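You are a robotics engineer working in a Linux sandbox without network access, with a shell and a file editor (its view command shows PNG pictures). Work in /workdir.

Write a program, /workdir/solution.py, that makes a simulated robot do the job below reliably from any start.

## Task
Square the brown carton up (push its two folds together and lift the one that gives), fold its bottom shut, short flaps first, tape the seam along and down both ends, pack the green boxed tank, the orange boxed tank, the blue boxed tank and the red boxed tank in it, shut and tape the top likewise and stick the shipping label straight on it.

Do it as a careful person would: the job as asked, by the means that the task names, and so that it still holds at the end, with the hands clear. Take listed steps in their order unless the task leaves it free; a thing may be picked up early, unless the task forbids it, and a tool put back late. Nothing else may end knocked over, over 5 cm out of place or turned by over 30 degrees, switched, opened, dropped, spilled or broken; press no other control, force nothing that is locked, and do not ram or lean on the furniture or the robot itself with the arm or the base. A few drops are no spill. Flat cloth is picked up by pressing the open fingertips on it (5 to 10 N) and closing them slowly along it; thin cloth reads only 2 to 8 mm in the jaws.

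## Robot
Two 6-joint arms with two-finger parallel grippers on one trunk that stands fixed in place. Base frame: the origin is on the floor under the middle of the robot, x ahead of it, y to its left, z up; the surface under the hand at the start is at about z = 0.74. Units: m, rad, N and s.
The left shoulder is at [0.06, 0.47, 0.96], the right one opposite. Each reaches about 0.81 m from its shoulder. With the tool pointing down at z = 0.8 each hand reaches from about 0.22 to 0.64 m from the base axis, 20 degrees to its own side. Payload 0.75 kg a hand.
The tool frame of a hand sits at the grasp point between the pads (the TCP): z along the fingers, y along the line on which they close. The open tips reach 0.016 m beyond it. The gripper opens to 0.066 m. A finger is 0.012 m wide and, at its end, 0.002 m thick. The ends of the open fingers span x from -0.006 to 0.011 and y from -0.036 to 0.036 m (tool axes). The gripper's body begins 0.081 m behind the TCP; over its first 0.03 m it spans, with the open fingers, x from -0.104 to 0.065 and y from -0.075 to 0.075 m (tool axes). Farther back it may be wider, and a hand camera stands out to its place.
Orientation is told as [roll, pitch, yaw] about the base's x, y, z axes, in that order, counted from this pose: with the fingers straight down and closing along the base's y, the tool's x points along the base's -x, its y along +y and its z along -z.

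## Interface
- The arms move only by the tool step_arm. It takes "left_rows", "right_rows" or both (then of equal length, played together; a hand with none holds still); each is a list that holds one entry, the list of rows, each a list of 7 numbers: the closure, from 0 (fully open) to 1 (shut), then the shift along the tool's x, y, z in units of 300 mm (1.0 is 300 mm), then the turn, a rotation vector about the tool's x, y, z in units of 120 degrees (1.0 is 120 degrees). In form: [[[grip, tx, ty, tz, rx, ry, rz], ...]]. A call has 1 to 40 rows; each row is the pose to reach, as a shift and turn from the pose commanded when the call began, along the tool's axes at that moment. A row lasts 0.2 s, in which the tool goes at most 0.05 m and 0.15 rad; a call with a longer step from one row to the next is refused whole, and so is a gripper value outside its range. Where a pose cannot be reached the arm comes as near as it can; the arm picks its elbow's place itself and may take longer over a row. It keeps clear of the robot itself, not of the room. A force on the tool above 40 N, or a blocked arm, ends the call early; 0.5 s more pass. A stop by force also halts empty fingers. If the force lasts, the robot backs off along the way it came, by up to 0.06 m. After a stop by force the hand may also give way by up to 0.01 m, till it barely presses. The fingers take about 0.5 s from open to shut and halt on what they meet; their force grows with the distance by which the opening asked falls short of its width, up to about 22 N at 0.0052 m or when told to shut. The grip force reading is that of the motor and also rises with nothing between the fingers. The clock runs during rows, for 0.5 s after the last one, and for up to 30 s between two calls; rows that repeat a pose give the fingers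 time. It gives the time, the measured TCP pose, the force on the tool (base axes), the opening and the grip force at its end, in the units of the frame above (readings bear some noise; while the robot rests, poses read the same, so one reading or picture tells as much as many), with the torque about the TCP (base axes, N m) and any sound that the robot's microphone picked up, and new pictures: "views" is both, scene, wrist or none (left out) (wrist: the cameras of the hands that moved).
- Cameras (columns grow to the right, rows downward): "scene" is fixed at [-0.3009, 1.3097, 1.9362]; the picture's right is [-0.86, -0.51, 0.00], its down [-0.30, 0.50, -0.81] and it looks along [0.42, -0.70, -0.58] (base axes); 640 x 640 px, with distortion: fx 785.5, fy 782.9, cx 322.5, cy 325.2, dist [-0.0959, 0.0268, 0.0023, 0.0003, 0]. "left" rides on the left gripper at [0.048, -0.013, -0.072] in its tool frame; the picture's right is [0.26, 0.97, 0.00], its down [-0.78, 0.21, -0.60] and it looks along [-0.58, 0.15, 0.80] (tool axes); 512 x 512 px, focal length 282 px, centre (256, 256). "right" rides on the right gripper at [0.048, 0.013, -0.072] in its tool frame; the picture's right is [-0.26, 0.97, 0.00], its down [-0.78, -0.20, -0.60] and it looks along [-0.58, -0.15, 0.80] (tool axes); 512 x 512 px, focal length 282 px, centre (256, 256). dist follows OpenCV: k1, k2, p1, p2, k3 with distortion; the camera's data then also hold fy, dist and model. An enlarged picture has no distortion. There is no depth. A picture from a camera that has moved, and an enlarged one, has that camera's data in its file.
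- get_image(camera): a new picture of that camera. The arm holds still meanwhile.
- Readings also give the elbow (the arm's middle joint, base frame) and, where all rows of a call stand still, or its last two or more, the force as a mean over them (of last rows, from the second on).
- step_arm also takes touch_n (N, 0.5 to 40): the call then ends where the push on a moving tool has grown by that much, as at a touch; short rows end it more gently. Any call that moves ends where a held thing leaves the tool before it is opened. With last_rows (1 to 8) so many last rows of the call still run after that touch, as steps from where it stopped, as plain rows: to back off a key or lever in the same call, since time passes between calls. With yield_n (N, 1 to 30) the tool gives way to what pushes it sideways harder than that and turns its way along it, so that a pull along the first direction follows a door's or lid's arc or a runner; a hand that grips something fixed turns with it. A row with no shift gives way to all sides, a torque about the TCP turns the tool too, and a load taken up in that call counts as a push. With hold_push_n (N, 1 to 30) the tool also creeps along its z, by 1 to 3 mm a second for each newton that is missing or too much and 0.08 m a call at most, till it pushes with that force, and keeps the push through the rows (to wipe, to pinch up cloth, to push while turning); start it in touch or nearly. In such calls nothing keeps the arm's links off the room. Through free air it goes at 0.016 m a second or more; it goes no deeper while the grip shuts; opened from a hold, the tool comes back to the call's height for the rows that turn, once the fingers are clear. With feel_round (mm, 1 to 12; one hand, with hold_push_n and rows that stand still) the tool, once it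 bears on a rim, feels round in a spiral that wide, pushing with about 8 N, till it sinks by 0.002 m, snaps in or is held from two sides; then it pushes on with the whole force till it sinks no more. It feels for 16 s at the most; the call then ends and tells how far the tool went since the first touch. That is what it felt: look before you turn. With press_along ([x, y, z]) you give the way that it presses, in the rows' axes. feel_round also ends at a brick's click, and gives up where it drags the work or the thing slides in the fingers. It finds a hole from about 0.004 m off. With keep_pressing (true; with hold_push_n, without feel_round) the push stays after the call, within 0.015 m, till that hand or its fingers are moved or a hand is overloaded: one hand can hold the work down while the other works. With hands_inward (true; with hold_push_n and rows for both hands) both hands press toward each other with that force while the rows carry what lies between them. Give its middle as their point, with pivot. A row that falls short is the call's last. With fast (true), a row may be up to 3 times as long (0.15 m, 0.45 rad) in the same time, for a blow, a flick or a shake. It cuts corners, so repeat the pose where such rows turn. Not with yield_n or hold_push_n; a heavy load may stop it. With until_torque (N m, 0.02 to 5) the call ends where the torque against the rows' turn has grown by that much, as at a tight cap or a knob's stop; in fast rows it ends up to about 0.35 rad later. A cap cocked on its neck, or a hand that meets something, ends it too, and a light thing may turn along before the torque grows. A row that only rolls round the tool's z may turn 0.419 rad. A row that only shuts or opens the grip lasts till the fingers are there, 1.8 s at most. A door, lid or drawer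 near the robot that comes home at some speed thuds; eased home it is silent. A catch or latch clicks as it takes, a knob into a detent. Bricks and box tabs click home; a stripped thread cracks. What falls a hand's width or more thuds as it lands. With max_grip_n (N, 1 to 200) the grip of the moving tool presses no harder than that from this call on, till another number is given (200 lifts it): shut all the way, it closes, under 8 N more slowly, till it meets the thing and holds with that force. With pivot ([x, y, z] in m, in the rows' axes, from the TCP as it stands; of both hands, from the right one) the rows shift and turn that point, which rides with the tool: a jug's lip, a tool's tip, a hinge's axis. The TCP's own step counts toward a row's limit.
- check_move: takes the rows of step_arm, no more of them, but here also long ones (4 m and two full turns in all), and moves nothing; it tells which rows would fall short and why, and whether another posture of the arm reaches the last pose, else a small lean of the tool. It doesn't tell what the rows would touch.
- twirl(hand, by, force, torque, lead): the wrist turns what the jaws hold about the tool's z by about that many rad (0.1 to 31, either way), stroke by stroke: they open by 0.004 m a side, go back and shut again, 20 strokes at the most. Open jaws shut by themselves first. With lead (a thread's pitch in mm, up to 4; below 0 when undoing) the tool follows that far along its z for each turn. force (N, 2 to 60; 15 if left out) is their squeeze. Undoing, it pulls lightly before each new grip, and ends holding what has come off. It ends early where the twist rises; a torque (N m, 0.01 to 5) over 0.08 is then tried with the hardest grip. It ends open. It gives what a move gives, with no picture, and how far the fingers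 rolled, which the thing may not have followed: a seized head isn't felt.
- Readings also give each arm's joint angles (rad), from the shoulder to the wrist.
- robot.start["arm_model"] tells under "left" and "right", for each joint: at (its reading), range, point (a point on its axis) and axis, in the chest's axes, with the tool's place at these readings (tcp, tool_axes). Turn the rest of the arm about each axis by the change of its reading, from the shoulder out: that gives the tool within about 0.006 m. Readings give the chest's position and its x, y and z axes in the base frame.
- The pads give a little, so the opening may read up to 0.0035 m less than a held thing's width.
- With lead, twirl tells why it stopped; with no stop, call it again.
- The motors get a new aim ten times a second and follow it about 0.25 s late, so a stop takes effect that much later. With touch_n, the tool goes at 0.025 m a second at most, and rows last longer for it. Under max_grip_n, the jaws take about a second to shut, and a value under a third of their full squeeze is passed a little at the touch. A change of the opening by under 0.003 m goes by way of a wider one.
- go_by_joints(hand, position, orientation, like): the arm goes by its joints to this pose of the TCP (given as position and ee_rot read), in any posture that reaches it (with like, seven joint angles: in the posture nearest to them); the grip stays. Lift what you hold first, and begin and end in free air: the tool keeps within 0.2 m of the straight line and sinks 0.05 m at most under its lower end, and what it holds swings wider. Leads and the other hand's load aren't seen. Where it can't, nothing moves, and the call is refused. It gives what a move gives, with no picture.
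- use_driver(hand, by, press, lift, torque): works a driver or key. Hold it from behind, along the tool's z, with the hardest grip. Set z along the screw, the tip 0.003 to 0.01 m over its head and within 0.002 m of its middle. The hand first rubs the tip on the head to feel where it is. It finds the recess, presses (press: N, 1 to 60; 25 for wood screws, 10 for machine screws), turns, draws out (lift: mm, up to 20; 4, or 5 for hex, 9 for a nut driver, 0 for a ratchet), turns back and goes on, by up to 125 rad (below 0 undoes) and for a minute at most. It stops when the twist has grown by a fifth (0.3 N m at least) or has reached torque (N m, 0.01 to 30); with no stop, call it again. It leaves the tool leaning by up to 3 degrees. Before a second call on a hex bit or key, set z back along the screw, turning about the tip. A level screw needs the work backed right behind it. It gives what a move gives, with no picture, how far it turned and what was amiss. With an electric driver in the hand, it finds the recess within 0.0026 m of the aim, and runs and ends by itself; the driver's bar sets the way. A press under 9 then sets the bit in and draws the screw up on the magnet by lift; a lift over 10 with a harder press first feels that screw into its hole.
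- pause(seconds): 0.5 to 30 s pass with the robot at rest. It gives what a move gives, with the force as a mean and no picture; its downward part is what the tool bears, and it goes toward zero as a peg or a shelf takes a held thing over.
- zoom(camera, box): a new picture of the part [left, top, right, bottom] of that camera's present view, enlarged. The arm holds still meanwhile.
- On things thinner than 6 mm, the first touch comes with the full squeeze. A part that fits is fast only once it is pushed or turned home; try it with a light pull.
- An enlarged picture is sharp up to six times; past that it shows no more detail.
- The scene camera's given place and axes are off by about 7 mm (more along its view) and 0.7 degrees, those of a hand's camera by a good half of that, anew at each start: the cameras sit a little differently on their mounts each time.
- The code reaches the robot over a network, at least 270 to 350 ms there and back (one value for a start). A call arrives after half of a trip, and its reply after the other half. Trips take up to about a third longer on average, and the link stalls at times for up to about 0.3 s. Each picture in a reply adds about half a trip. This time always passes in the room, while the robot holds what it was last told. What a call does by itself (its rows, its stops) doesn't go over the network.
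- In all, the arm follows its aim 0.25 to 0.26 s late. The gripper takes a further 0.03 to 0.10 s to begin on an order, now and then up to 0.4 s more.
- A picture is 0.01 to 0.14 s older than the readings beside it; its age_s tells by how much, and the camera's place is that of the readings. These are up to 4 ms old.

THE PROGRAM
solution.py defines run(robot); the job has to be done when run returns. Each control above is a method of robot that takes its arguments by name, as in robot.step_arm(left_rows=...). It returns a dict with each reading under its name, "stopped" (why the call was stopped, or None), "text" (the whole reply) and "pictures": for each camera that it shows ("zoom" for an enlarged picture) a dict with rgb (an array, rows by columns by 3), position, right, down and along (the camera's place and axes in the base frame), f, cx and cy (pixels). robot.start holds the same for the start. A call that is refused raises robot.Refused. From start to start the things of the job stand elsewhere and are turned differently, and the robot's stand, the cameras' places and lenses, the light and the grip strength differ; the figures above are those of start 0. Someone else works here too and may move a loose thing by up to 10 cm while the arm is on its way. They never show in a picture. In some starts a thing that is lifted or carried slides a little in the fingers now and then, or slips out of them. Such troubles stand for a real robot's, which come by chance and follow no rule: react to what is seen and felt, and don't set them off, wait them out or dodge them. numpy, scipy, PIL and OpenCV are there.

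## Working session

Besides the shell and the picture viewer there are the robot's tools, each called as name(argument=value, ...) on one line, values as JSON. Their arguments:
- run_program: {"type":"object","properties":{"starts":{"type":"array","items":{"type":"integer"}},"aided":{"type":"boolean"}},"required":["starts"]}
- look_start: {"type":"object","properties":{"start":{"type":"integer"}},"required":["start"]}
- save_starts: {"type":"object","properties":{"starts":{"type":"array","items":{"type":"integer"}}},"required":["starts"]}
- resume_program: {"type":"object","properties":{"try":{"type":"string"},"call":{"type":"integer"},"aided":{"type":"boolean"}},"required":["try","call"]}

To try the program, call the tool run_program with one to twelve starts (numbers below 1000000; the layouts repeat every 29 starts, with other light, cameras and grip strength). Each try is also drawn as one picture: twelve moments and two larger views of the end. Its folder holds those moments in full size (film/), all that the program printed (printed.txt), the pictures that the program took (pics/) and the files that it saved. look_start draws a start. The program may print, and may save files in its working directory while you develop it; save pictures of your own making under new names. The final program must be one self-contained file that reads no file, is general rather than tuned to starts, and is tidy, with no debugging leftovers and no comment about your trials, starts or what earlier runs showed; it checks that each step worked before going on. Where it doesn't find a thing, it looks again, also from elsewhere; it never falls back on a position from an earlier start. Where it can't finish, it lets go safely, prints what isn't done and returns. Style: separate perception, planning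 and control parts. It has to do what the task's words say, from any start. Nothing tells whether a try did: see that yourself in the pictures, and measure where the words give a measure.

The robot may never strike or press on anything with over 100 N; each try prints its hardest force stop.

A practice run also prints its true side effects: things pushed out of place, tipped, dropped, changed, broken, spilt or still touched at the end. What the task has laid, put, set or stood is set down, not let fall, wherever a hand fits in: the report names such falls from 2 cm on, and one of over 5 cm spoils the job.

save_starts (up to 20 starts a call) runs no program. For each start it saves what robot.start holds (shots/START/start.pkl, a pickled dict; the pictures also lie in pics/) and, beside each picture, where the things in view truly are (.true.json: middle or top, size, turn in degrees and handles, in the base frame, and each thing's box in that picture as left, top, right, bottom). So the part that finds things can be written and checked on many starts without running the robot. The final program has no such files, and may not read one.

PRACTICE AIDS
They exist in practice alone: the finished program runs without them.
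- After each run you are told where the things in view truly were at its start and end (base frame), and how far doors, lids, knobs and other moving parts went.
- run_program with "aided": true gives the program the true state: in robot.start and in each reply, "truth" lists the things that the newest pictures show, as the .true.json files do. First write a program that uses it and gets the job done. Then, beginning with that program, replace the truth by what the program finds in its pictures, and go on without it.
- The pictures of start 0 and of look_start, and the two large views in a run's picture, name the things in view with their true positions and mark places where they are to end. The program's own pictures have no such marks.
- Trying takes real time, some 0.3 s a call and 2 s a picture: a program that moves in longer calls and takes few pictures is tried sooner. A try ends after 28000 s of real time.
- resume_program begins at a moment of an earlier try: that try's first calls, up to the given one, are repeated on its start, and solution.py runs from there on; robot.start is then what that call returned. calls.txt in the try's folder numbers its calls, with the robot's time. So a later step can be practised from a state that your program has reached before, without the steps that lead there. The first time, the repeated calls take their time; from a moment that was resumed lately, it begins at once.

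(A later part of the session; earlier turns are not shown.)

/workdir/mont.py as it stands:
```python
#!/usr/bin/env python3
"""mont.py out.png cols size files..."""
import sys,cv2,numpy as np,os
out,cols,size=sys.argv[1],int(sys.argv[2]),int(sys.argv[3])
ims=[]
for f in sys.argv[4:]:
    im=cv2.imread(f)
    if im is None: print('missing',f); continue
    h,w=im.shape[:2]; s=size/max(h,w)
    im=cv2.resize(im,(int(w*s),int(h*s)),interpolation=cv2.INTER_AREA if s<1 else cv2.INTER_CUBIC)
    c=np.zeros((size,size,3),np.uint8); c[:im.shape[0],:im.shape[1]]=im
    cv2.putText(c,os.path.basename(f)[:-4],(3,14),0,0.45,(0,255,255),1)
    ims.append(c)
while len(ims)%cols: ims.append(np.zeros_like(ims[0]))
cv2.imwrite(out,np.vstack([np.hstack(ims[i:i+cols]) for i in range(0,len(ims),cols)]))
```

run_program(starts=[106,107,108,109,110,111,112,113,114])

```text
start 106: the program ran to its end; ended at 1228 s after 581 calls; force stops 1, the hardest at 43 N; side effects: none; picture: runs/079_start106/film.png
truly, at the start (base frame, m): brown carton middle [0.376, 0.035, 0.742], turned -84.0 degrees; boxed tank middle [0.357, 0.232, 0.761], turned 18.0 degrees; brown carton inside top [0.332, 0.03, 0.823], turned -84.0 degrees; boxed tank middle [0.334, 0.351, 0.761], turned -35.0 degrees; boxed tank middle [0.498, 0.268, 0.761], turned -138.0 degrees; boxed tank middle [0.487, 0.397, 0.761], turned -177.0 degrees; shipping label middle [0.616, -0.524, 0.815], turned -76.0 degrees; brown carton left wall middle [0.371, 0.08, 0.748], turned to 2.0 degrees (shut 90.0, open 0.0); brown carton left bottom flap middle [0.284, 0.07, 0.748], turned to 0.0 degrees (shut 90.0, open 0.0); brown carton left top flap middle [0.458, 0.09, 0.748], turned to 0.0 degrees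 (shut 90.0, open 0.0); brown carton front bottom flap middle [0.285, 0.025, 0.742], turned to 0.0 degrees (shut 90.0, open 0.0); brown carton back bottom flap middle [0.303, -0.134, 0.751], turned to 0.0 degrees (shut 90.0, open 0.0); brown carton back wall middle [0.394, -0.124, 0.751], turned to 178.0 degrees (shut 90.0, open 0.0); brown carton front top flap middle [0.467, 0.045, 0.742], turned to 0.0 degrees (shut 90.0, open 0.0); brown carton back top flap middle [0.485, -0.114, 0.751], turned to 0.0 degrees (shut 90.0, open 0.0); leaflet middle [0.689, 0.211, 0.873], turned -89.0 degrees
truly, at the end (base frame, m): brown carton middle [0.356, -0.133, 0.792], turned 137.0 degrees; shipping label middle [0.403, -0.115, 0.845], turned 46.0 degrees; spray mask middle [0.375, 0.57, 0.754], turned -89.0 degrees; spray mask middle [0.445, 0.57, 0.754], turned -88.0 degrees; spray mask middle [0.515, 0.57, 0.754], turned -92.0 degrees; red tape gun middle [0.497, -0.338, 0.769], turned 1.0 degrees; spray mask middle [0.585, 0.57, 0.754], turned -90.0 degrees
truly, parts that move: brown carton left wall turns from 90 (shut) to 0 (open) degrees: 2 at the start, 2 to 135 on the way, 87.8 at the end; brown carton left bottom flap turns from 90 (shut) to 0 (open) degrees: 0 at the start, -0.1 to 126.2 on the way, 89.7 at the end; brown carton left top flap turns from 90 (shut) to 0 (open) degrees: 0 at the start, -0.1 to 125.6 on the way, 89.8 at the end; brown carton front bottom flap turns from 90 (shut) to 0 (open) degrees: 0 at the start, -1.5 to 90.3 on the way, 90 at the end; brown carton back bottom flap turns from 90 (shut) to 0 (open) degrees: 0 at the start, -0.3 to 90.3 on the way, 90 at the end; brown carton back wall turns from 90 (shut) to 0 (open) degrees: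 178 at the start, 45 to 178 on the way, 92.2 at the end; brown carton front top flap turns from 90 (shut) to 0 (open) degrees: 0 at the start, -33.8 to 90.3 on the way, 90.1 at the end; brown carton back top flap turns from 90 (shut) to 0 (open) degrees: 0 at the start, -32.8 to 90.3 on the way, 90 at the end
Setback: stopped in row 4 (left hand): the force on the tool passed its limit at 43 N (the readings are from after the stop); the commanded pose is now the measured one.
The carton is packed, taped and labelled.

start 107: the program ran to its end; ended at 1167 s after 544 calls; force stops 0; side effects: none; picture: runs/079_start107/film.png
truly, at the start (base frame, m): brown carton middle [0.441, 0.055, 0.742], turned -83.0 degrees; boxed tank middle [0.482, 0.342, 0.761], turned -44.0 degrees; brown carton inside top [0.397, 0.05, 0.823], turned -83.0 degrees; boxed tank middle [0.33, 0.36, 0.761], turned -4.0 degrees; boxed tank middle [0.484, 0.231, 0.761], turned 178.0 degrees; boxed tank middle [0.465, 0.449, 0.761], turned -9.0 degrees; shipping label middle [0.594, -0.471, 0.815], turned -83.0 degrees; brown carton back bottom flap middle [0.369, -0.114, 0.751], turned to 0.0 degrees (shut 90.0, open 0.0); brown carton front bottom flap middle [0.35, 0.045, 0.742], turned to 0.0 degrees (shut 90.0, open 0.0); brown carton left bottom flap middle [0.349, 0.09, 0.748], turned to 0.0 degrees (shut 90.0, open 0.0); brown carton back wall middle [0.459, -0.103, 0.751], turned to 178.0 degrees (shut 90.0, open 0.0); brown carton left wall middle [0.436, 0.1, 0.748], turned to 2.0 degrees (shut 90.0, open 0.0); brown carton back top flap middle [0.55, -0.093, 0.751], turned to 0.0 degrees (shut 90.0, open 0.0); spray mask middle [0.375, 0.62, 0.754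], turned -89.0 degrees; brown carton left top flap middle [0.523, 0.11, 0.748], turned to 0.0 degrees (shut 90.0, open 0.0); red tape gun middle [0.434, -0.296, 0.769], turned -3.0 degrees
truly, at the end (base frame, m): brown carton middle [0.355, -0.126, 0.792], turned 138.0 degrees; shipping label middle [0.401, -0.106, 0.845], turned 47.0 degrees; spray mask middle [0.375, 0.62, 0.754], turned -89.0 degrees; spray mask middle [0.445, 0.62, 0.754], turned -88.0 degrees; spray mask middle [0.515, 0.62, 0.754], turned -92.0 degrees; red tape gun middle [0.44, -0.297, 0.769], turned -4.0 degrees; green t-shirt middle [0.251, -0.755, 0.778], its own corners (two of the hem, then the upper outer ends) [[0.281, -0.777, 0.745], [0.223, -0.767, 0.745], [0.156, -0.786, 0.745], [0.301, -0.711, 0.745]], the middle of its top edge [0.216, -0.75, 0.804], 18% lying open; label feeder middle [0.62, -0.468, 0.777], turned -83.0 degrees
truly, parts that move: brown carton back bottom flap turns from 90 (shut) to 0 (open) degrees: 0 at the start, -0.1 to 90.3 on the way, 90 at the end; brown carton front bottom flap turns from 90 (shut) to 0 (open) degrees: 0 at the start, -1.3 to 90.3 on the way, 90 at the end; brown carton left bottom flap turns from 90 (shut) to 0 (open) degrees: 0 at the start, -0.1 to 125.5 on the way, 89.7 at the end; brown carton back wall turns from 90 (shut) to 0 (open) degrees: 178 at the start, 45 to 178 on the way, 92.4 at the end; brown carton left wall turns from 90 (shut) to 0 (open) degrees: 2 at the start, 2 to 135 on the way, 87.6 at the end; brown carton back top flap turns from 90 (shut) to 0 (open) degrees: 0 at the start, -32.2 to 90.3 on the way, 90.1 at the end; brown carton left top flap turns from 90 (shut) to 0 (open) degrees: 0 at the start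, -0.2 to 123.4 on the way, 89.9 at the end; brown carton front top flap turns from 90 (shut) to 0 (open) degrees: 0 at the start, -32.6 to 90.3 on the way, 90.2 at the end
The carton is packed, taped and labelled.

start 108: the program ran to its end; ended at 1144 s after 523 calls; force stops 0; side effects: none; picture: runs/079_start108/film.png
truly, at the start (base frame, m): brown carton middle [0.49, 0.02, 0.742], turned -90.0 degrees; boxed tank middle [0.4, 0.225, 0.761], turned 3.0 degrees; brown carton inside top [0.445, 0.02, 0.823], turned -90.0 degrees; boxed tank middle [0.377, 0.334, 0.761], turned -172.0 degrees; boxed tank middle [0.547, 0.225, 0.761], turned -3.0 degrees; boxed tank middle [0.518, 0.382, 0.761], turned -9.0 degrees; shipping label middle [0.605, -0.5, 0.815], turned -90.0 degrees; brown carton left bottom flap middle [0.403, 0.065, 0.748], turned to 0.0 degrees (shut 90.0, open 0.0); brown carton left wall middle [0.49, 0.065, 0.748], turned to 2.0 degrees (shut 90.0, open 0.0); brown carton front bottom flap middle [0.399, 0.02, 0.742], turned to 0.0 degrees (shut 90.0, open 0.0); leaflet middle [0.734, 0.21, 0.873], turned -90.0 degrees; brown carton back bottom flap middle [0.399, -0.14, 0.751], turned to 0.0 degrees (shut 90.0, open 0.0); brown carton left top flap middle [0.577, 0.065, 0.748], turned to 0.0 degrees (shut 90.0, open 0.0); brown carton right bottom flap middle [0.403, -0.185, 0.745], turned to -0.0 degrees (shut 90.0, open 0.0); brown carton front top flap middle [0.581, 0.02, 0.742], turned to 0.0 degrees (shut 90.0, open 0.0); brown carton back wall middle [0.49, -0.14, 0.751], turned to 178.0 degrees (shut 90.0, open 0.0)
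truly, at the end (base frame, m): brown carton middle [0.353, -0.133, 0.792], turned 137.0 degrees; shipping label middle [0.394, -0.111, 0.845], turned 47.0 degrees; spray mask middle [0.425, 0.57, 0.754], turned -89.0 degrees; spray mask middle [0.495, 0.57, 0.754], turned -88.0 degrees; red tape gun middle [0.51, -0.368, 0.769], turned 1.0 degrees; spray mask middle [0.565, 0.57, 0.754], turned -92.0 degrees; spacer sleeve middle [0.409, 0.775, 0.764], turned 90.0 degrees; green t-shirt middle [0.301, -0.805, 0.778], its own corners (two of the hem, then the upper outer ends) [[0.331, -0.827, 0.745], [0.273, -0.817, 0.745], [0.206, -0.836, 0.745], [0.351, -0.761, 0.745]], the middle of its top edge [0.266, -0.8, 0.804], 18% lying open
truly, parts that move: brown carton left bottom flap turns from 90 (shut) to 0 (open) degrees: 0 at the start, -0.2 to 126.4 on the way, 89.7 at the end; brown carton left wall turns from 90 (shut) to 0 (open) degrees: 2 at the start, 2 to 135 on the way, 87.6 at the end; brown carton front bottom flap turns from 90 (shut) to 0 (open) degrees: 0 at the start, -1.4 to 90.3 on the way, 90 at the end; brown carton back bottom flap turns from 90 (shut) to 0 (open) degrees: 0 at the start, 0 to 90.3 on the way, 90 at the end; brown carton left top flap turns from 90 (shut) to 0 (open) degrees: 0 at the start, 0 to 121.8 on the way, 89.9 at the end; brown carton right bottom flap turns from 90 (shut) to 0 (open) degrees: -0 at the start, -0 to 127.8 on the way, 89.7 at the end; brown carton front top flap turns from 90 (shut) to 0 (open) degrees: 0 at the start, -32.5 to 90.3 on the way, 90.2 at the end; brown carton back wall turns from 90 (shut) to 0 (open) degrees: 178 at the start, 45 to 178 on the way, 92.4 at the end
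The carton is packed, taped and labelled.

start 109: the program ran to its end; ended at 1108 s after 517 calls; force stops 0; side effects: none; picture: runs/079_start109/film.png
truly, at the start (base frame, m): brown carton middle [0.466, 0.024, 0.742], turned -88.0 degrees; boxed tank middle [0.355, 0.235, 0.761], turned -19.0 degrees; brown carton inside top [0.421, 0.022, 0.823], turned -88.0 degrees; boxed tank middle [0.322, 0.358, 0.761], turned 109.0 degrees; boxed tank middle [0.498, 0.234, 0.761], turned 9.0 degrees; boxed tank middle [0.518, 0.353, 0.761], turned 94.0 degrees; shipping label middle [0.592, -0.53, 0.815], turned -85.0 degrees; brown carton front bottom flap middle [0.375, 0.02, 0.742], turned to 0.0 degrees (shut 90.0, open 0.0); brown carton back bottom flap middle [0.381, -0.14, 0.751], turned to 0.0 degrees (shut 90.0, open 0.0); brown carton left bottom flap middle [0.377, 0.065, 0.748], turned to 0.0 degrees (shut 90.0, open 0.0); spray mask middle [0.445, 0.57, 0.754], turned -88.0 degrees; spray mask middle [0.375, 0.57, 0.754], turned -89.0 degrees; spray mask middle [0.515, 0.57, 0.754], turned -92.0 degrees; leaflet middle [0.694, 0.21, 0.873], turned -90.0 degrees; brown carton left wall middle [0.464, 0.069, 0.748], turned to 2.0 degrees (shut 90.0, open 0.0); brown carton back wall middle [0.472, -0.136, 0.751], turned to 178.0 degrees (shut 90.0, open 0.0)
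truly, at the end (base frame, m): brown carton middle [0.349, -0.129, 0.792], turned 138.0 degrees; shipping label middle [0.389, -0.106, 0.845], turned 47.0 degrees; spray mask middle [0.375, 0.57, 0.754], turned -89.0 degrees; spray mask middle [0.445, 0.57, 0.754], turned -88.0 degrees; spray mask middle [0.515, 0.57, 0.754], turned -92.0 degrees; label feeder middle [0.618, -0.527, 0.777], turned -85.0 degrees; spray mask middle [0.585, 0.57, 0.754], turned -90.0 degrees
truly, parts that move: brown carton front bottom flap turns from 90 (shut) to 0 (open) degrees: 0 at the start, -1.4 to 90.3 on the way, 90 at the end; brown carton back bottom flap turns from 90 (shut) to 0 (open) degrees: 0 at the start, -0.1 to 90.3 on the way, 90 at the end; brown carton left bottom flap turns from 90 (shut) to 0 (open) degrees: 0 at the start, -0.2 to 126.5 on the way, 89.7 at the end; brown carton left wall turns from 90 (shut) to 0 (open) degrees: 2 at the start, 2 to 135 on the way, 87.6 at the end; brown carton back wall turns from 90 (shut) to 0 (open) degrees: 178 at the start, 45 to 178 on the way, 92.4 at the end; brown carton left top flap turns from 90 (shut) to 0 (open) degrees: 0 at the start, 0 to 124.6 on the way, 89.9 at the end; brown carton front top flap turns from 90 (shut) to 0 (open) degrees: 0 at the start, -33.9 to 90.3 on the way, 90.1 at the end; brown carton back top flap turns from 90 (shut) to 0 (open) degrees: 0 at the start, -33.3 to 90.3 on the way, 90.1 at the end
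The carton is packed, taped and labelled.

start 110: the program ran to its end; ended at 1182 s after 557 calls; force stops 0; side effects: none; picture: runs/079_start110/film.png
truly, at the start (base frame, m): brown carton middle [0.349, 0.083, 0.742], turned -77.0 degrees; boxed tank middle [0.362, 0.267, 0.761], turned 9.0 degrees; brown carton inside top [0.306, 0.073, 0.823], turned -77.0 degrees; boxed tank middle [0.301, 0.392, 0.761], turned -73.0 degrees; boxed tank middle [0.497, 0.275, 0.761], turned -3.0 degrees; boxed tank middle [0.474, 0.365, 0.761], turned 174.0 degrees; shipping label middle [0.623, -0.454, 0.815], turned -92.0 degrees; brown carton back wall middle [0.385, -0.073, 0.751], turned to 178.0 degrees (shut 90.0, open 0.0); brown carton back bottom flap middle [0.295, -0.094, 0.751], turned to 0.0 degrees (shut 90.0, open 0.0); brown carton back top flap middle [0.474, -0.053, 0.751], turned to 0.0 degrees (shut 90.0, open 0.0); brown carton front bottom flap middle [0.26, 0.062, 0.742], turned to 0.0 degrees (shut 90.0, open 0.0); brown carton left wall middle [0.339, 0.127, 0.748], turned to 2.0 degrees (shut 90.0, open 0.0); brown carton front top flap middle [0.438, 0.103, 0.742], turned to 0.0 degrees (shut 90.0, open 0.0); brown carton left bottom flap middle [0.254, 0.107, 0.748], turned to 0.0 degrees (shut 90.0, open 0.0); brown carton left top flap middle [0.424, 0.146, 0.748], turned to 0.0 degrees (shut 90.0, open 0.0); red tape gun middle [0.462, -0.308, 0.769], turned 4.0 degrees
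truly, at the end (base frame, m): brown carton middle [0.351, -0.13, 0.792], turned 139.0 degrees; shipping label middle [0.395, -0.111, 0.845], turned 49.0 degrees; spray mask middle [0.375, 0.62, 0.754], turned -89.0 degrees; spray mask middle [0.445, 0.62, 0.754], turned -88.0 degrees; spray mask middle [0.515, 0.62, 0.754], turned -92.0 degrees; green t-shirt middle [0.251, -0.755, 0.778], its own corners (two of the hem, then the upper outer ends) [[0.281, -0.777, 0.745], [0.223, -0.767, 0.745], [0.156, -0.786, 0.745], [0.301, -0.711, 0.745]], the middle of its top edge [0.216, -0.75, 0.804], 18% lying open; red tape gun middle [0.464, -0.314, 0.769], turned -3.0 degrees
truly, parts that move: brown carton back wall turns from 90 (shut) to 0 (open) degrees: 178 at the start, 45 to 178 on the way, 92.4 at the end; brown carton back bottom flap turns from 90 (shut) to 0 (open) degrees: 0 at the start, 0 to 90.3 on the way, 90 at the end; brown carton back top flap turns from 90 (shut) to 0 (open) degrees: 0 at the start, -33.7 to 90.3 on the way, 90 at the end; brown carton front bottom flap turns from 90 (shut) to 0 (open) degrees: 0 at the start, -1.3 to 90.3 on the way, 90 at the end; brown carton left wall turns from 90 (shut) to 0 (open) degrees: 2 at the start, 2 to 135 on the way, 87.6 at the end; brown carton front top flap turns from 90 (shut) to 0 (open) degrees: 0 at the start, -34.4 to 90.3 on the way, 90.1 at the end; brown carton left bottom flap turns from 90 (shut) to 0 (open) degrees: 0 at the start, 0 to 127.2 on the way, 89.7 at the end; brown carton left top flap turns from 90 (shut) to 0 (open) degrees: 0 at the start, 0 to 124.8 on the way, 89.8 at the end
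The carton is packed, taped and labelled.

start 111: the program ran to its end; ended at 1119 s after 535 calls; force stops 0; side effects: none; picture: runs/079_start111/film.png
truly, at the start (base frame, m): brown carton middle [0.457, -0.084, 0.742], turned -92.0 degrees; boxed tank middle [0.354, 0.106, 0.761], turned 0.0 degrees; brown carton inside top [0.413, -0.083, 0.823], turned -92.0 degrees; boxed tank middle [0.478, 0.3, 0.761], turned -4.0 degrees; boxed tank middle [0.508, 0.102, 0.761], turned 7.0 degrees; boxed tank middle [0.505, 0.216, 0.761], turned 4.0 degrees; shipping label middle [0.673, -0.521, 0.815], turned -76.0 degrees; brown carton left bottom flap middle [0.372, -0.036, 0.748], turned to 0.0 degrees (shut 90.0, open 0.0); brown carton left wall middle [0.459, -0.039, 0.748], turned to 2.0 degrees (shut 90.0, open 0.0); brown carton back bottom flap middle [0.359, -0.24, 0.751], turned to 0.0 degrees (shut 90.0, open 0.0); brown carton front bottom flap middle [0.366, -0.081, 0.742], turned to 0.0 degrees (shut 90.0, open 0.0); brown carton right bottom flap middle [0.361, -0.285, 0.745], turned to -0.0 degrees (shut 90.0, open 0.0); brown carton back wall middle [0.45, -0.244, 0.751], turned to 178.0 degrees (shut 90.0, open 0.0); brown carton left top flap middle [0.547, -0.043, 0.748], turned to 0.0 degrees (shut 90.0, open 0.0); brown carton right wall middle [0.448, -0.29, 0.745], turned to 2.0 degrees (shut 90.0, open 0.0); brown carton back top flap middle [0.542, -0.248, 0.751], turned to 0.0 degrees (shut 90.0, open 0.0)
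truly, at the end (base frame, m): brown carton middle [0.349, -0.132, 0.792], turned 138.0 degrees; shipping label middle [0.391, -0.108, 0.845], turned 48.0 degrees; spray mask middle [0.375, 0.47, 0.754], turned -89.0 degrees; red tape gun middle [0.45, -0.463, 0.769], turned -6.0 degrees; spray mask middle [0.445, 0.47, 0.754], turned -88.0 degrees; spacer sleeve middle [0.359, 0.675, 0.764], turned 90.0 degrees; spray mask middle [0.515, 0.47, 0.754], turned -92.0 degrees; spray mask middle [0.585, 0.47, 0.754], turned -90.0 degrees
truly, parts that move: brown carton left bottom flap turns from 90 (shut) to 0 (open) degrees: 0 at the start, -0.4 to 126.8 on the way, 89.7 at the end; brown carton left wall turns from 90 (shut) to 0 (open) degrees: 2 at the start, 2 to 135 on the way, 88.4 at the end; brown carton back bottom flap turns from 90 (shut) to 0 (open) degrees: 0 at the start, 0 to 90.3 on the way, 90 at the end; brown carton front bottom flap turns from 90 (shut) to 0 (open) degrees: 0 at the start, -1.4 to 90.3 on the way, 90 at the end; brown carton right bottom flap turns from 90 (shut) to 0 (open) degrees: -0 at the start, -0 to 127.3 on the way, 89.7 at the end; brown carton back wall turns from 90 (shut) to 0 (open) degrees: 178 at the start, 45 to 178 on the way, 91.7 at the end; brown carton left top flap turns from 90 (shut) to 0 (open) degrees: 0 at the start, -0.2 to 126 on the way, 89.9 at the end; brown carton right wall turns from 90 (shut) to 0 (open) degrees: 2 at the start, 2 to 135 on the way, 88.4 at the end
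The carton is packed, taped and labelled.

start 112: the program ran to its end; ended at 1175 s after 528 calls; force stops 0; side effects: none; picture: runs/079_start112/film.png
truly, at the start (base frame, m): brown carton middle [0.48, -0.047, 0.742], turned -88.0 degrees; boxed tank middle [0.437, 0.191, 0.761], turned -22.0 degrees; brown carton inside top [0.435, -0.049, 0.823], turned -88.0 degrees; boxed tank middle [0.498, 0.318, 0.761], turned -142.0 degrees; boxed tank middle [0.595, 0.174, 0.761], turned 42.0 degrees; boxed tank middle [0.632, 0.364, 0.761], turned 73.0 degrees; shipping label middle [0.599, -0.579, 0.815], turned -89.0 degrees; spacer sleeve middle [0.459, 0.725, 0.764], turned 90.0 degrees; parts board middle [0.485, 0.86, 0.747], turned -90.0 degrees; clamp bar middle [0.513, 0.86, 0.758], turned -90.0 degrees; spray mask middle [0.475, 0.52, 0.754], turned -89.0 degrees; brown carton front bottom flap middle [0.389, -0.05, 0.742], turned to 0.0 degrees (shut 90.0, open 0.0); brown carton back bottom flap middle [0.394, -0.21, 0.751], turned to 0.0 degrees (shut 90.0, open 0.0); brown carton left bottom flap middle [0.391, -0.005, 0.748], turned to 0.0 degrees (shut 90.0, open 0.0); spray mask middle [0.545, 0.52, 0.754], turned -88.0 degrees; brown carton back wall middle [0.485, -0.207, 0.751], turned to 178.0 degrees (shut 90.0, open 0.0)
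truly, at the end (base frame, m): brown carton middle [0.365, -0.134, 0.792], turned 135.0 degrees; shipping label middle [0.412, -0.111, 0.845], turned 46.0 degrees; spray mask middle [0.475, 0.52, 0.754], turned -89.0 degrees; spray mask middle [0.545, 0.52, 0.754], turned -88.0 degrees; spacer sleeve middle [0.459, 0.725, 0.764], turned 90.0 degrees
truly, parts that move: brown carton front bottom flap turns from 90 (shut) to 0 (open) degrees: 0 at the start, -1.3 to 90.3 on the way, 90 at the end; brown carton back bottom flap turns from 90 (shut) to 0 (open) degrees: 0 at the start, 0 to 90.3 on the way, 90 at the end; brown carton left bottom flap turns from 90 (shut) to 0 (open) degrees: 0 at the start, -0.2 to 126 on the way, 89.7 at the end; brown carton back wall turns from 90 (shut) to 0 (open) degrees: 178 at the start, 45 to 178 on the way, 92.4 at the end; brown carton left top flap turns from 90 (shut) to 0 (open) degrees: 0 at the start, 0 to 125.2 on the way, 89.9 at the end; brown carton left wall turns from 90 (shut) to 0 (open) degrees: 2 at the start, 2 to 135 on the way, 87.6 at the end; brown carton front top flap turns from 90 (shut) to 0 (open) degrees: 0 at the start, -34.5 to 90.3 on the way, 90.2 at the end; brown carton back top flap turns from 90 (shut) to 0 (open) degrees: 0 at the start, -35.6 to 90.3 on the way, 90.1 at the end
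The carton is packed, taped and labelled.

start 113: the program ran to its end; ended at 1160 s after 582 calls; force stops 0; side effects: none; picture: runs/079_start113/film.png
truly, at the start (base frame, m): brown carton middle [0.406, 0.049, 0.742], turned -101.0 degrees; boxed tank middle [0.486, 0.238, 0.761], turned 5.0 degrees; brown carton inside top [0.362, 0.058, 0.823], turned -101.0 degrees; boxed tank middle [0.343, 0.307, 0.761], turned -46.0 degrees; boxed tank middle [0.487, 0.354, 0.761], turned 158.0 degrees; boxed tank middle [0.394, 0.451, 0.761], turned -178.0 degrees; shipping label middle [0.539, -0.475, 0.815], turned -82.0 degrees; brown carton back bottom flap middle [0.285, -0.09, 0.751], turned to 0.0 degrees (shut 90.0, open 0.0); brown carton back wall middle [0.375, -0.108, 0.751], turned to 178.0 degrees (shut 90.0, open 0.0); brown carton front bottom flap middle [0.316, 0.067, 0.742], turned to 0.0 degrees (shut 90.0, open 0.0); spray mask middle [0.375, 0.62, 0.754], turned -89.0 degrees; spray mask middle [0.445, 0.62, 0.754], turned -88.0 degrees; brown carton left bottom flap middle [0.329, 0.11, 0.748], turned to 0.0 degrees (shut 90.0, open 0.0); brown carton back top flap middle [0.464, -0.126, 0.751], turned to 0.0 degrees (shut 90.0, open 0.0); leaflet middle [0.69, 0.225, 0.873], turned -91.0 degrees; brown carton left wall middle [0.415, 0.093, 0.748], turned to 2.0 degrees (shut 90.0, open 0.0)
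truly, at the end (base frame, m): brown carton middle [0.35, -0.133, 0.792], turned 136.0 degrees; boxed tank middle [0.464, -0.142, 0.768], turned -133.0 degrees; boxed tank middle [0.424, -0.106, 0.767], turned 48.0 degrees; boxed tank middle [0.374, -0.063, 0.767], turned 45.0 degrees; shipping label middle [0.539, -0.475, 0.815], turned -82.0 degrees; spray mask middle [0.375, 0.62, 0.754], turned -89.0 degrees; spray mask middle [0.445, 0.62, 0.754], turned -88.0 degrees; label feeder middle [0.565, -0.471, 0.777], turned -82.0 degrees; spray mask middle [0.515, 0.62, 0.754], turned -92.0 degrees; green t-shirt middle [0.251, -0.755, 0.778], its own corners (two of the hem, then the upper outer ends) [[0.281, -0.777, 0.745], [0.223, -0.767, 0.745], [0.156, -0.786, 0.745], [0.301, -0.711, 0.745]], the middle of its top edge [0.216, -0.75, 0.804], 18% lying open; shirt basket middle [0.24, -0.76, 0.77], turned 0.0 degrees
truly, parts that move: brown carton back bottom flap turns from 90 (shut) to 0 (open) degrees: 0 at the start, 0 to 90.3 on the way, 90 at the end; brown carton back wall turns from 90 (shut) to 0 (open) degrees: 178 at the start, 45 to 178 on the way, 92.3 at the end; brown carton front bottom flap turns from 90 (shut) to 0 (open) degrees: 0 at the start, -1.4 to 90.3 on the way, 90 at the end; brown carton left bottom flap turns from 90 (shut) to 0 (open) degrees: 0 at the start, 0 to 126.6 on the way, 89.7 at the end; brown carton back top flap turns from 90 (shut) to 0 (open) degrees: 0 at the start, -32.6 to 90.3 on the way, 53.2 at the end; brown carton left wall turns from 90 (shut) to 0 (open) degrees: 2 at the start, 2 to 135 on the way, 87.7 at the end; brown carton left top flap turns from 90 (shut) to 0 (open) degrees: 0 at the start, -0.1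 to 124.2 on the way, 88.8 at the end; brown carton front top flap turns from 90 (shut) to 0 (open) degrees: 0 at the start, -33.3 to 89.4 on the way, 51.6 at the end
Setback: a hand has lost what it held.
Setback: there is no free way for the right hand.
Setback: there is no free way for the right hand.
Setback: there is no free way for the right hand.
Setback: there is no free way for the right hand.
Setback: there is no free way for the right hand.
Setback: there is no free way for the right hand.
Setback: the fallen tape gun can't be laid back.
Setback: there is no free way for the right hand.
Setback: there is no free way for the right hand.
Setback: there is no free way for the right hand.
Setback: there is no free way for the right hand.
Setback: there is no free way for the right hand.
Setback: there is no free way for the right hand.
Stopped: the fallen tape gun can't be laid back. Not done: taping the top, sticking the label on.
Not done: laying the tape gun back.

start 114: the program ran to its end; ended at 309 s after 139 calls; force stops 0; side effects: order carton right bottom is still touched; picture: runs/079_start114/film.png
truly, at the start (base frame, m): brown carton middle [0.49, 0.02, 0.742], turned -90.0 degrees; boxed tank middle [0.4, 0.225, 0.761], turned 3.0 degrees; brown carton inside top [0.445, 0.02, 0.823], turned -90.0 degrees; boxed tank middle [0.34, 0.344, 0.761], turned -98.0 degrees; boxed tank middle [0.551, 0.282, 0.761], turned 96.0 degrees; boxed tank middle [0.561, 0.408, 0.761], turned 11.0 degrees; shipping label middle [0.605, -0.5, 0.815], turned -90.0 degrees; brown carton front bottom flap middle [0.399, 0.02, 0.742], turned to 0.0 degrees (shut 90.0, open 0.0); brown carton left bottom flap middle [0.403, 0.065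, 0.748], turned to 0.0 degrees (shut 90.0, open 0.0); brown carton back bottom flap middle [0.399, -0.14, 0.751], turned to 0.0 degrees (shut 90.0, open 0.0); spray mask middle [0.425, 0.57, 0.754], turned -89.0 degrees; spray mask middle [0.495, 0.57, 0.754], turned -88.0 degrees; brown carton right bottom flap middle [0.403, -0.185, 0.745], turned to -0.0 degrees (shut 90.0, open 0.0); spray mask middle [0.565, 0.57, 0.754], turned -92.0 degrees; brown carton left wall middle [0.49, 0.065, 0.748], turned to 2.0 degrees (shut 90.0, open 0.0); brown carton back wall middle [0.49, -0.14, 0.751], turned to 178.0 degrees (shut 90.0, open 0.0)
truly, at the end (base frame, m): boxed tank middle [0.551, 0.282, 0.761], turned 96.0 degrees; boxed tank middle [0.561, 0.408, 0.761], turned 11.0 degrees; shipping label middle [0.605, -0.5, 0.815], turned -90.0 degrees; brown carton left bottom flap middle [0.334, 0.299, 0.891], turned to 1.3 degrees (shut 90.0, open 0.0); brown carton left wall middle [0.41, 0.257, 0.883], turned to 59.8 degrees (shut 90.0, open 0.0); spray mask middle [0.425, 0.57, 0.754], turned -89.0 degrees; spray mask middle [0.495, 0.57, 0.754], turned -88.0 degrees; brown carton left top flap middle [0.486, 0.215, 0.874], turned to 0.0 degrees (shut 90.0, open 0.0); red tape gun middle [0.509, -0.366, 0.769], turned 2.0 degrees; spray mask middle [0.565, 0.57, 0.754], turned -92.0 degrees; brown carton back bottom flap middle [0.245, 0.142, 0.911], turned to -0.9 degrees (shut 90.0, open 0.0); spacer sleeve middle [0.409, 0.775, 0.764], turned 90.0 degrees
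truly, parts that move: brown carton front bottom flap turns from 90 (shut) to 0 (open) degrees: 0 at the start, -1.8 to 0.4 on the way, 0.3 at the end; brown carton left bottom flap turns from 90 (shut) to 0 (open) degrees: 0 at the start, -0.4 to 4.8 on the way, 1.3 at the end; brown carton back bottom flap turns from 90 (shut) to 0 (open) degrees: 0 at the start, -1.3 to 0 on the way, -0.9 at the end; brown carton right bottom flap turns from 90 (shut) to 0 (open) degrees: -0 at the start, -0 to 5.6 on the way, 5.5 at the end; brown carton left wall turns from 90 (shut) to 0 (open) degrees: 2 at the start, 2 to 135 on the way, 59.8 at the end; brown carton back wall turns from 90 (shut) to 0 (open) degrees: 178 at the start, 45 to 178 on the way, 120.2 at the end; brown carton left top flap turns from 90 (shut) to 0 (open) degrees: 0 at the start, 0 to 0 on the way, 0 at the end; brown carton front top flap turns from 90 (shut) to 0 (open) degrees: 0 at the start, 0 to 1.4 on the way, 1.3 at the end
Setback: the carton isn't to be seen.
Stopped: the carton isn't to be seen. Not done: squaring the carton up, folding the bottom shut, taping the bottom, turning the carton over, packing the tanks, folding the top shut, taping the top, sticking the label on.
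```

```bash
cd /workdir; ls runs/079_start114 runs/079_start114/film runs/079_start114/pics | head -80; cat runs/079_start114/printed.txt; wc -l runs/079_start114/calls.txt; echo; cat runs/079_start113/printed.txt; wc -l runs/079_start113/calls.txt
```

```text
runs/079_start114:
calls.txt
film
film.png
pics
printed.txt
solution.py

runs/079_start114/film:
00_0s.png
01_16s.png
02_37s.png
03_63s.png
04_82s.png
05_105s.png
06_128s.png
07_153s.png
08_181s.png
09_228s.png
10_269s.png
11_309s.png

runs/079_start114/pics:
000_left.json
000_left.png
000_right.json
000_right.png
000_scene.json
000_scene.png
006_left.json
006_left.png
010_left.json
010_left.png
013_left.json
013_left.png
015_left.json
015_left.png
018_left.json
018_left.png
020_left.json
020_left.png
024_right.json
024_right.png
028_right.json
028_right.png
031_right.json
031_right.png
033_right.json
033_right.png
036_right.json
036_right.png
038_right.json
038_right.png
042_left.json
042_left.png
045_left.json
045_left.png
047_right.json
047_right.png
050_right.json
050_right.png
062_left.json
062_left.png
063_right.json
063_right.png
091_left.json
091_left.png
092_right.json
092_right.png
114_left.json
114_left.png
115_right.json
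115_right.png
119_left.json
119_left.png
120_right.json
120_right.png
124_left.json
124_left.png
125_right.json
Setback: the carton isn't to be seen.
Stopped: the carton isn't to be seen. Not done: squaring the carton up, folding the bottom shut, taping the bottom, turning the carton over, packing the tanks, folding the top shut, taping the top, sticking the label on.
139 runs/079_start114/calls.txt

Setback: a hand has lost what it held.
Setback: there is no free way for the right hand.
Setback: there is no free way for the right hand.
Setback: there is no free way for the right hand.
Setback: there is no free way for the right hand.
Setback: there is no free way for the right hand.
Setback: there is no free way for the right hand.
Setback: the fallen tape gun can't be laid back.
Setback: there is no free way for the right hand.
Setback: there is no free way for the right hand.
Setback: there is no free way for the right hand.
Setback: there is no free way for the right hand.
Setback: there is no free way for the right hand.
Setback: there is no free way for the right hand.
Stopped: the fallen tape gun can't be laid back. Not done: taping the top, sticking the label on.
Not done: laying the tape gun back.
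582 runs/079_start113/calls.txt
```

View /workdir/runs/079_start114/film.png

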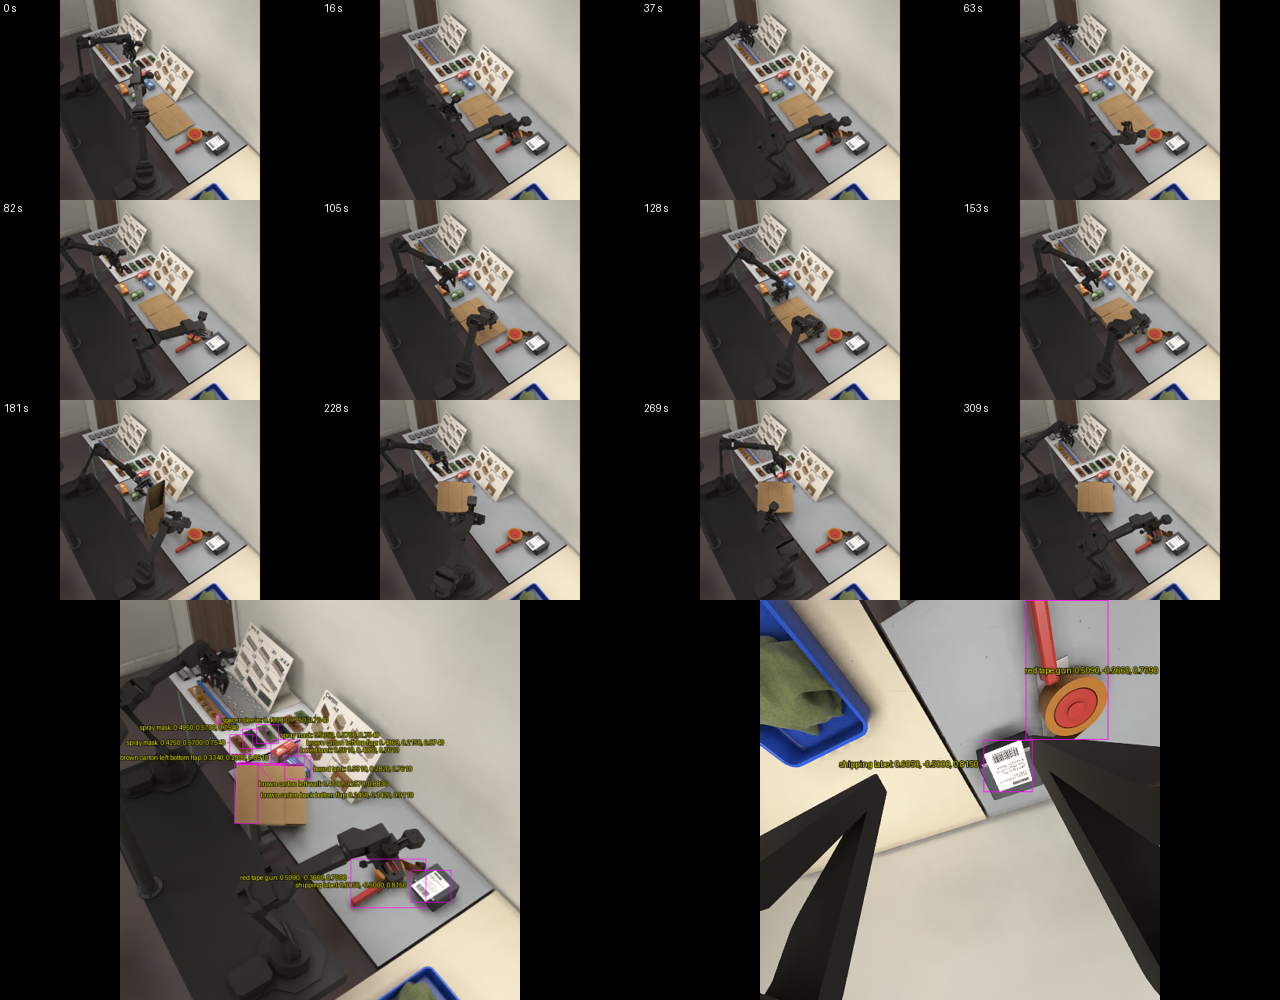

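```bash
cd /workdir; sed -n 60,125p runs/079_start114/calls.txt | cut -c1-220; ./mont.py /tmp/m.png 2 640 runs/079_start114/film/07_153s.png runs/079_start114/film/08_181s.png runs/079_start114/pics/091_left.png runs/079_start114/pics/092_right.png runs/079_start114/film/09_228s.png runs/079_start114/pics/114_left.png
```

```text
60 136.5 s step_arm
61 138.4 s step_arm
62 141.5 s step_arm
63 144.3 s step_arm
64 145.6 s step_arm
65 146.7 s go_by_joints
66 151.8 s step_arm
67 152.8 s go_by_joints
68 155.1 s step_arm
69 155.4 s get_image
70 155.9 s get_image
71 159.2 s step_arm
72 161.7 s step_arm
73 162.7 s step_arm
74 164.2 s step_arm
75 166.1 s step_arm
76 168.3 s step_arm
77 170.8 s step_arm
78 172.3 s step_arm
79 173.4 s step_arm
80 175.2 s step_arm
81 176.5 s step_arm
82 180.7 s step_arm
83 184.6 s step_arm
84 185.7 s go_by_joints
85 191.6 s step_arm
86 192.7 s go_by_joints
87 197.9 s step_arm
88 198.2 s get_image
89 198.8 s get_image
90 202.3 s step_arm
91 204.3 s step_arm
92 204.7 s get_image
93 205.2 s get_image
94 211.0 s step_arm
95 214.9 s step_arm
96 215.3 s get_image
97 215.8 s get_image
98 220.3 s step_arm
99 223.3 s step_arm
100 223.7 s get_image
101 224.2 s get_image
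102 228.2 s step_arm
103 231.0 s step_arm
104 231.4 s get_image
105 231.9 s get_image
106 237.3 s step_arm
107 241.2 s step_arm
108 241.6 s get_image
109 242.1 s get_image
110 246.3 s step_arm
111 248.2 s step_arm
112 250.4 s step_arm
113 253.4 s step_arm
114 253.7 s get_image
115 254.2 s get_image
116 257.5 s step_arm
117 259.5 s step_arm
118 259.9 s get_image
119 260.4 s get_image
120 265.5 s step_arm
121 269.0 s step_arm
122 269.4 s get_image
123 269.9 s get_image
124 274.0 s step_arm
125 276.9 s step_arm
```

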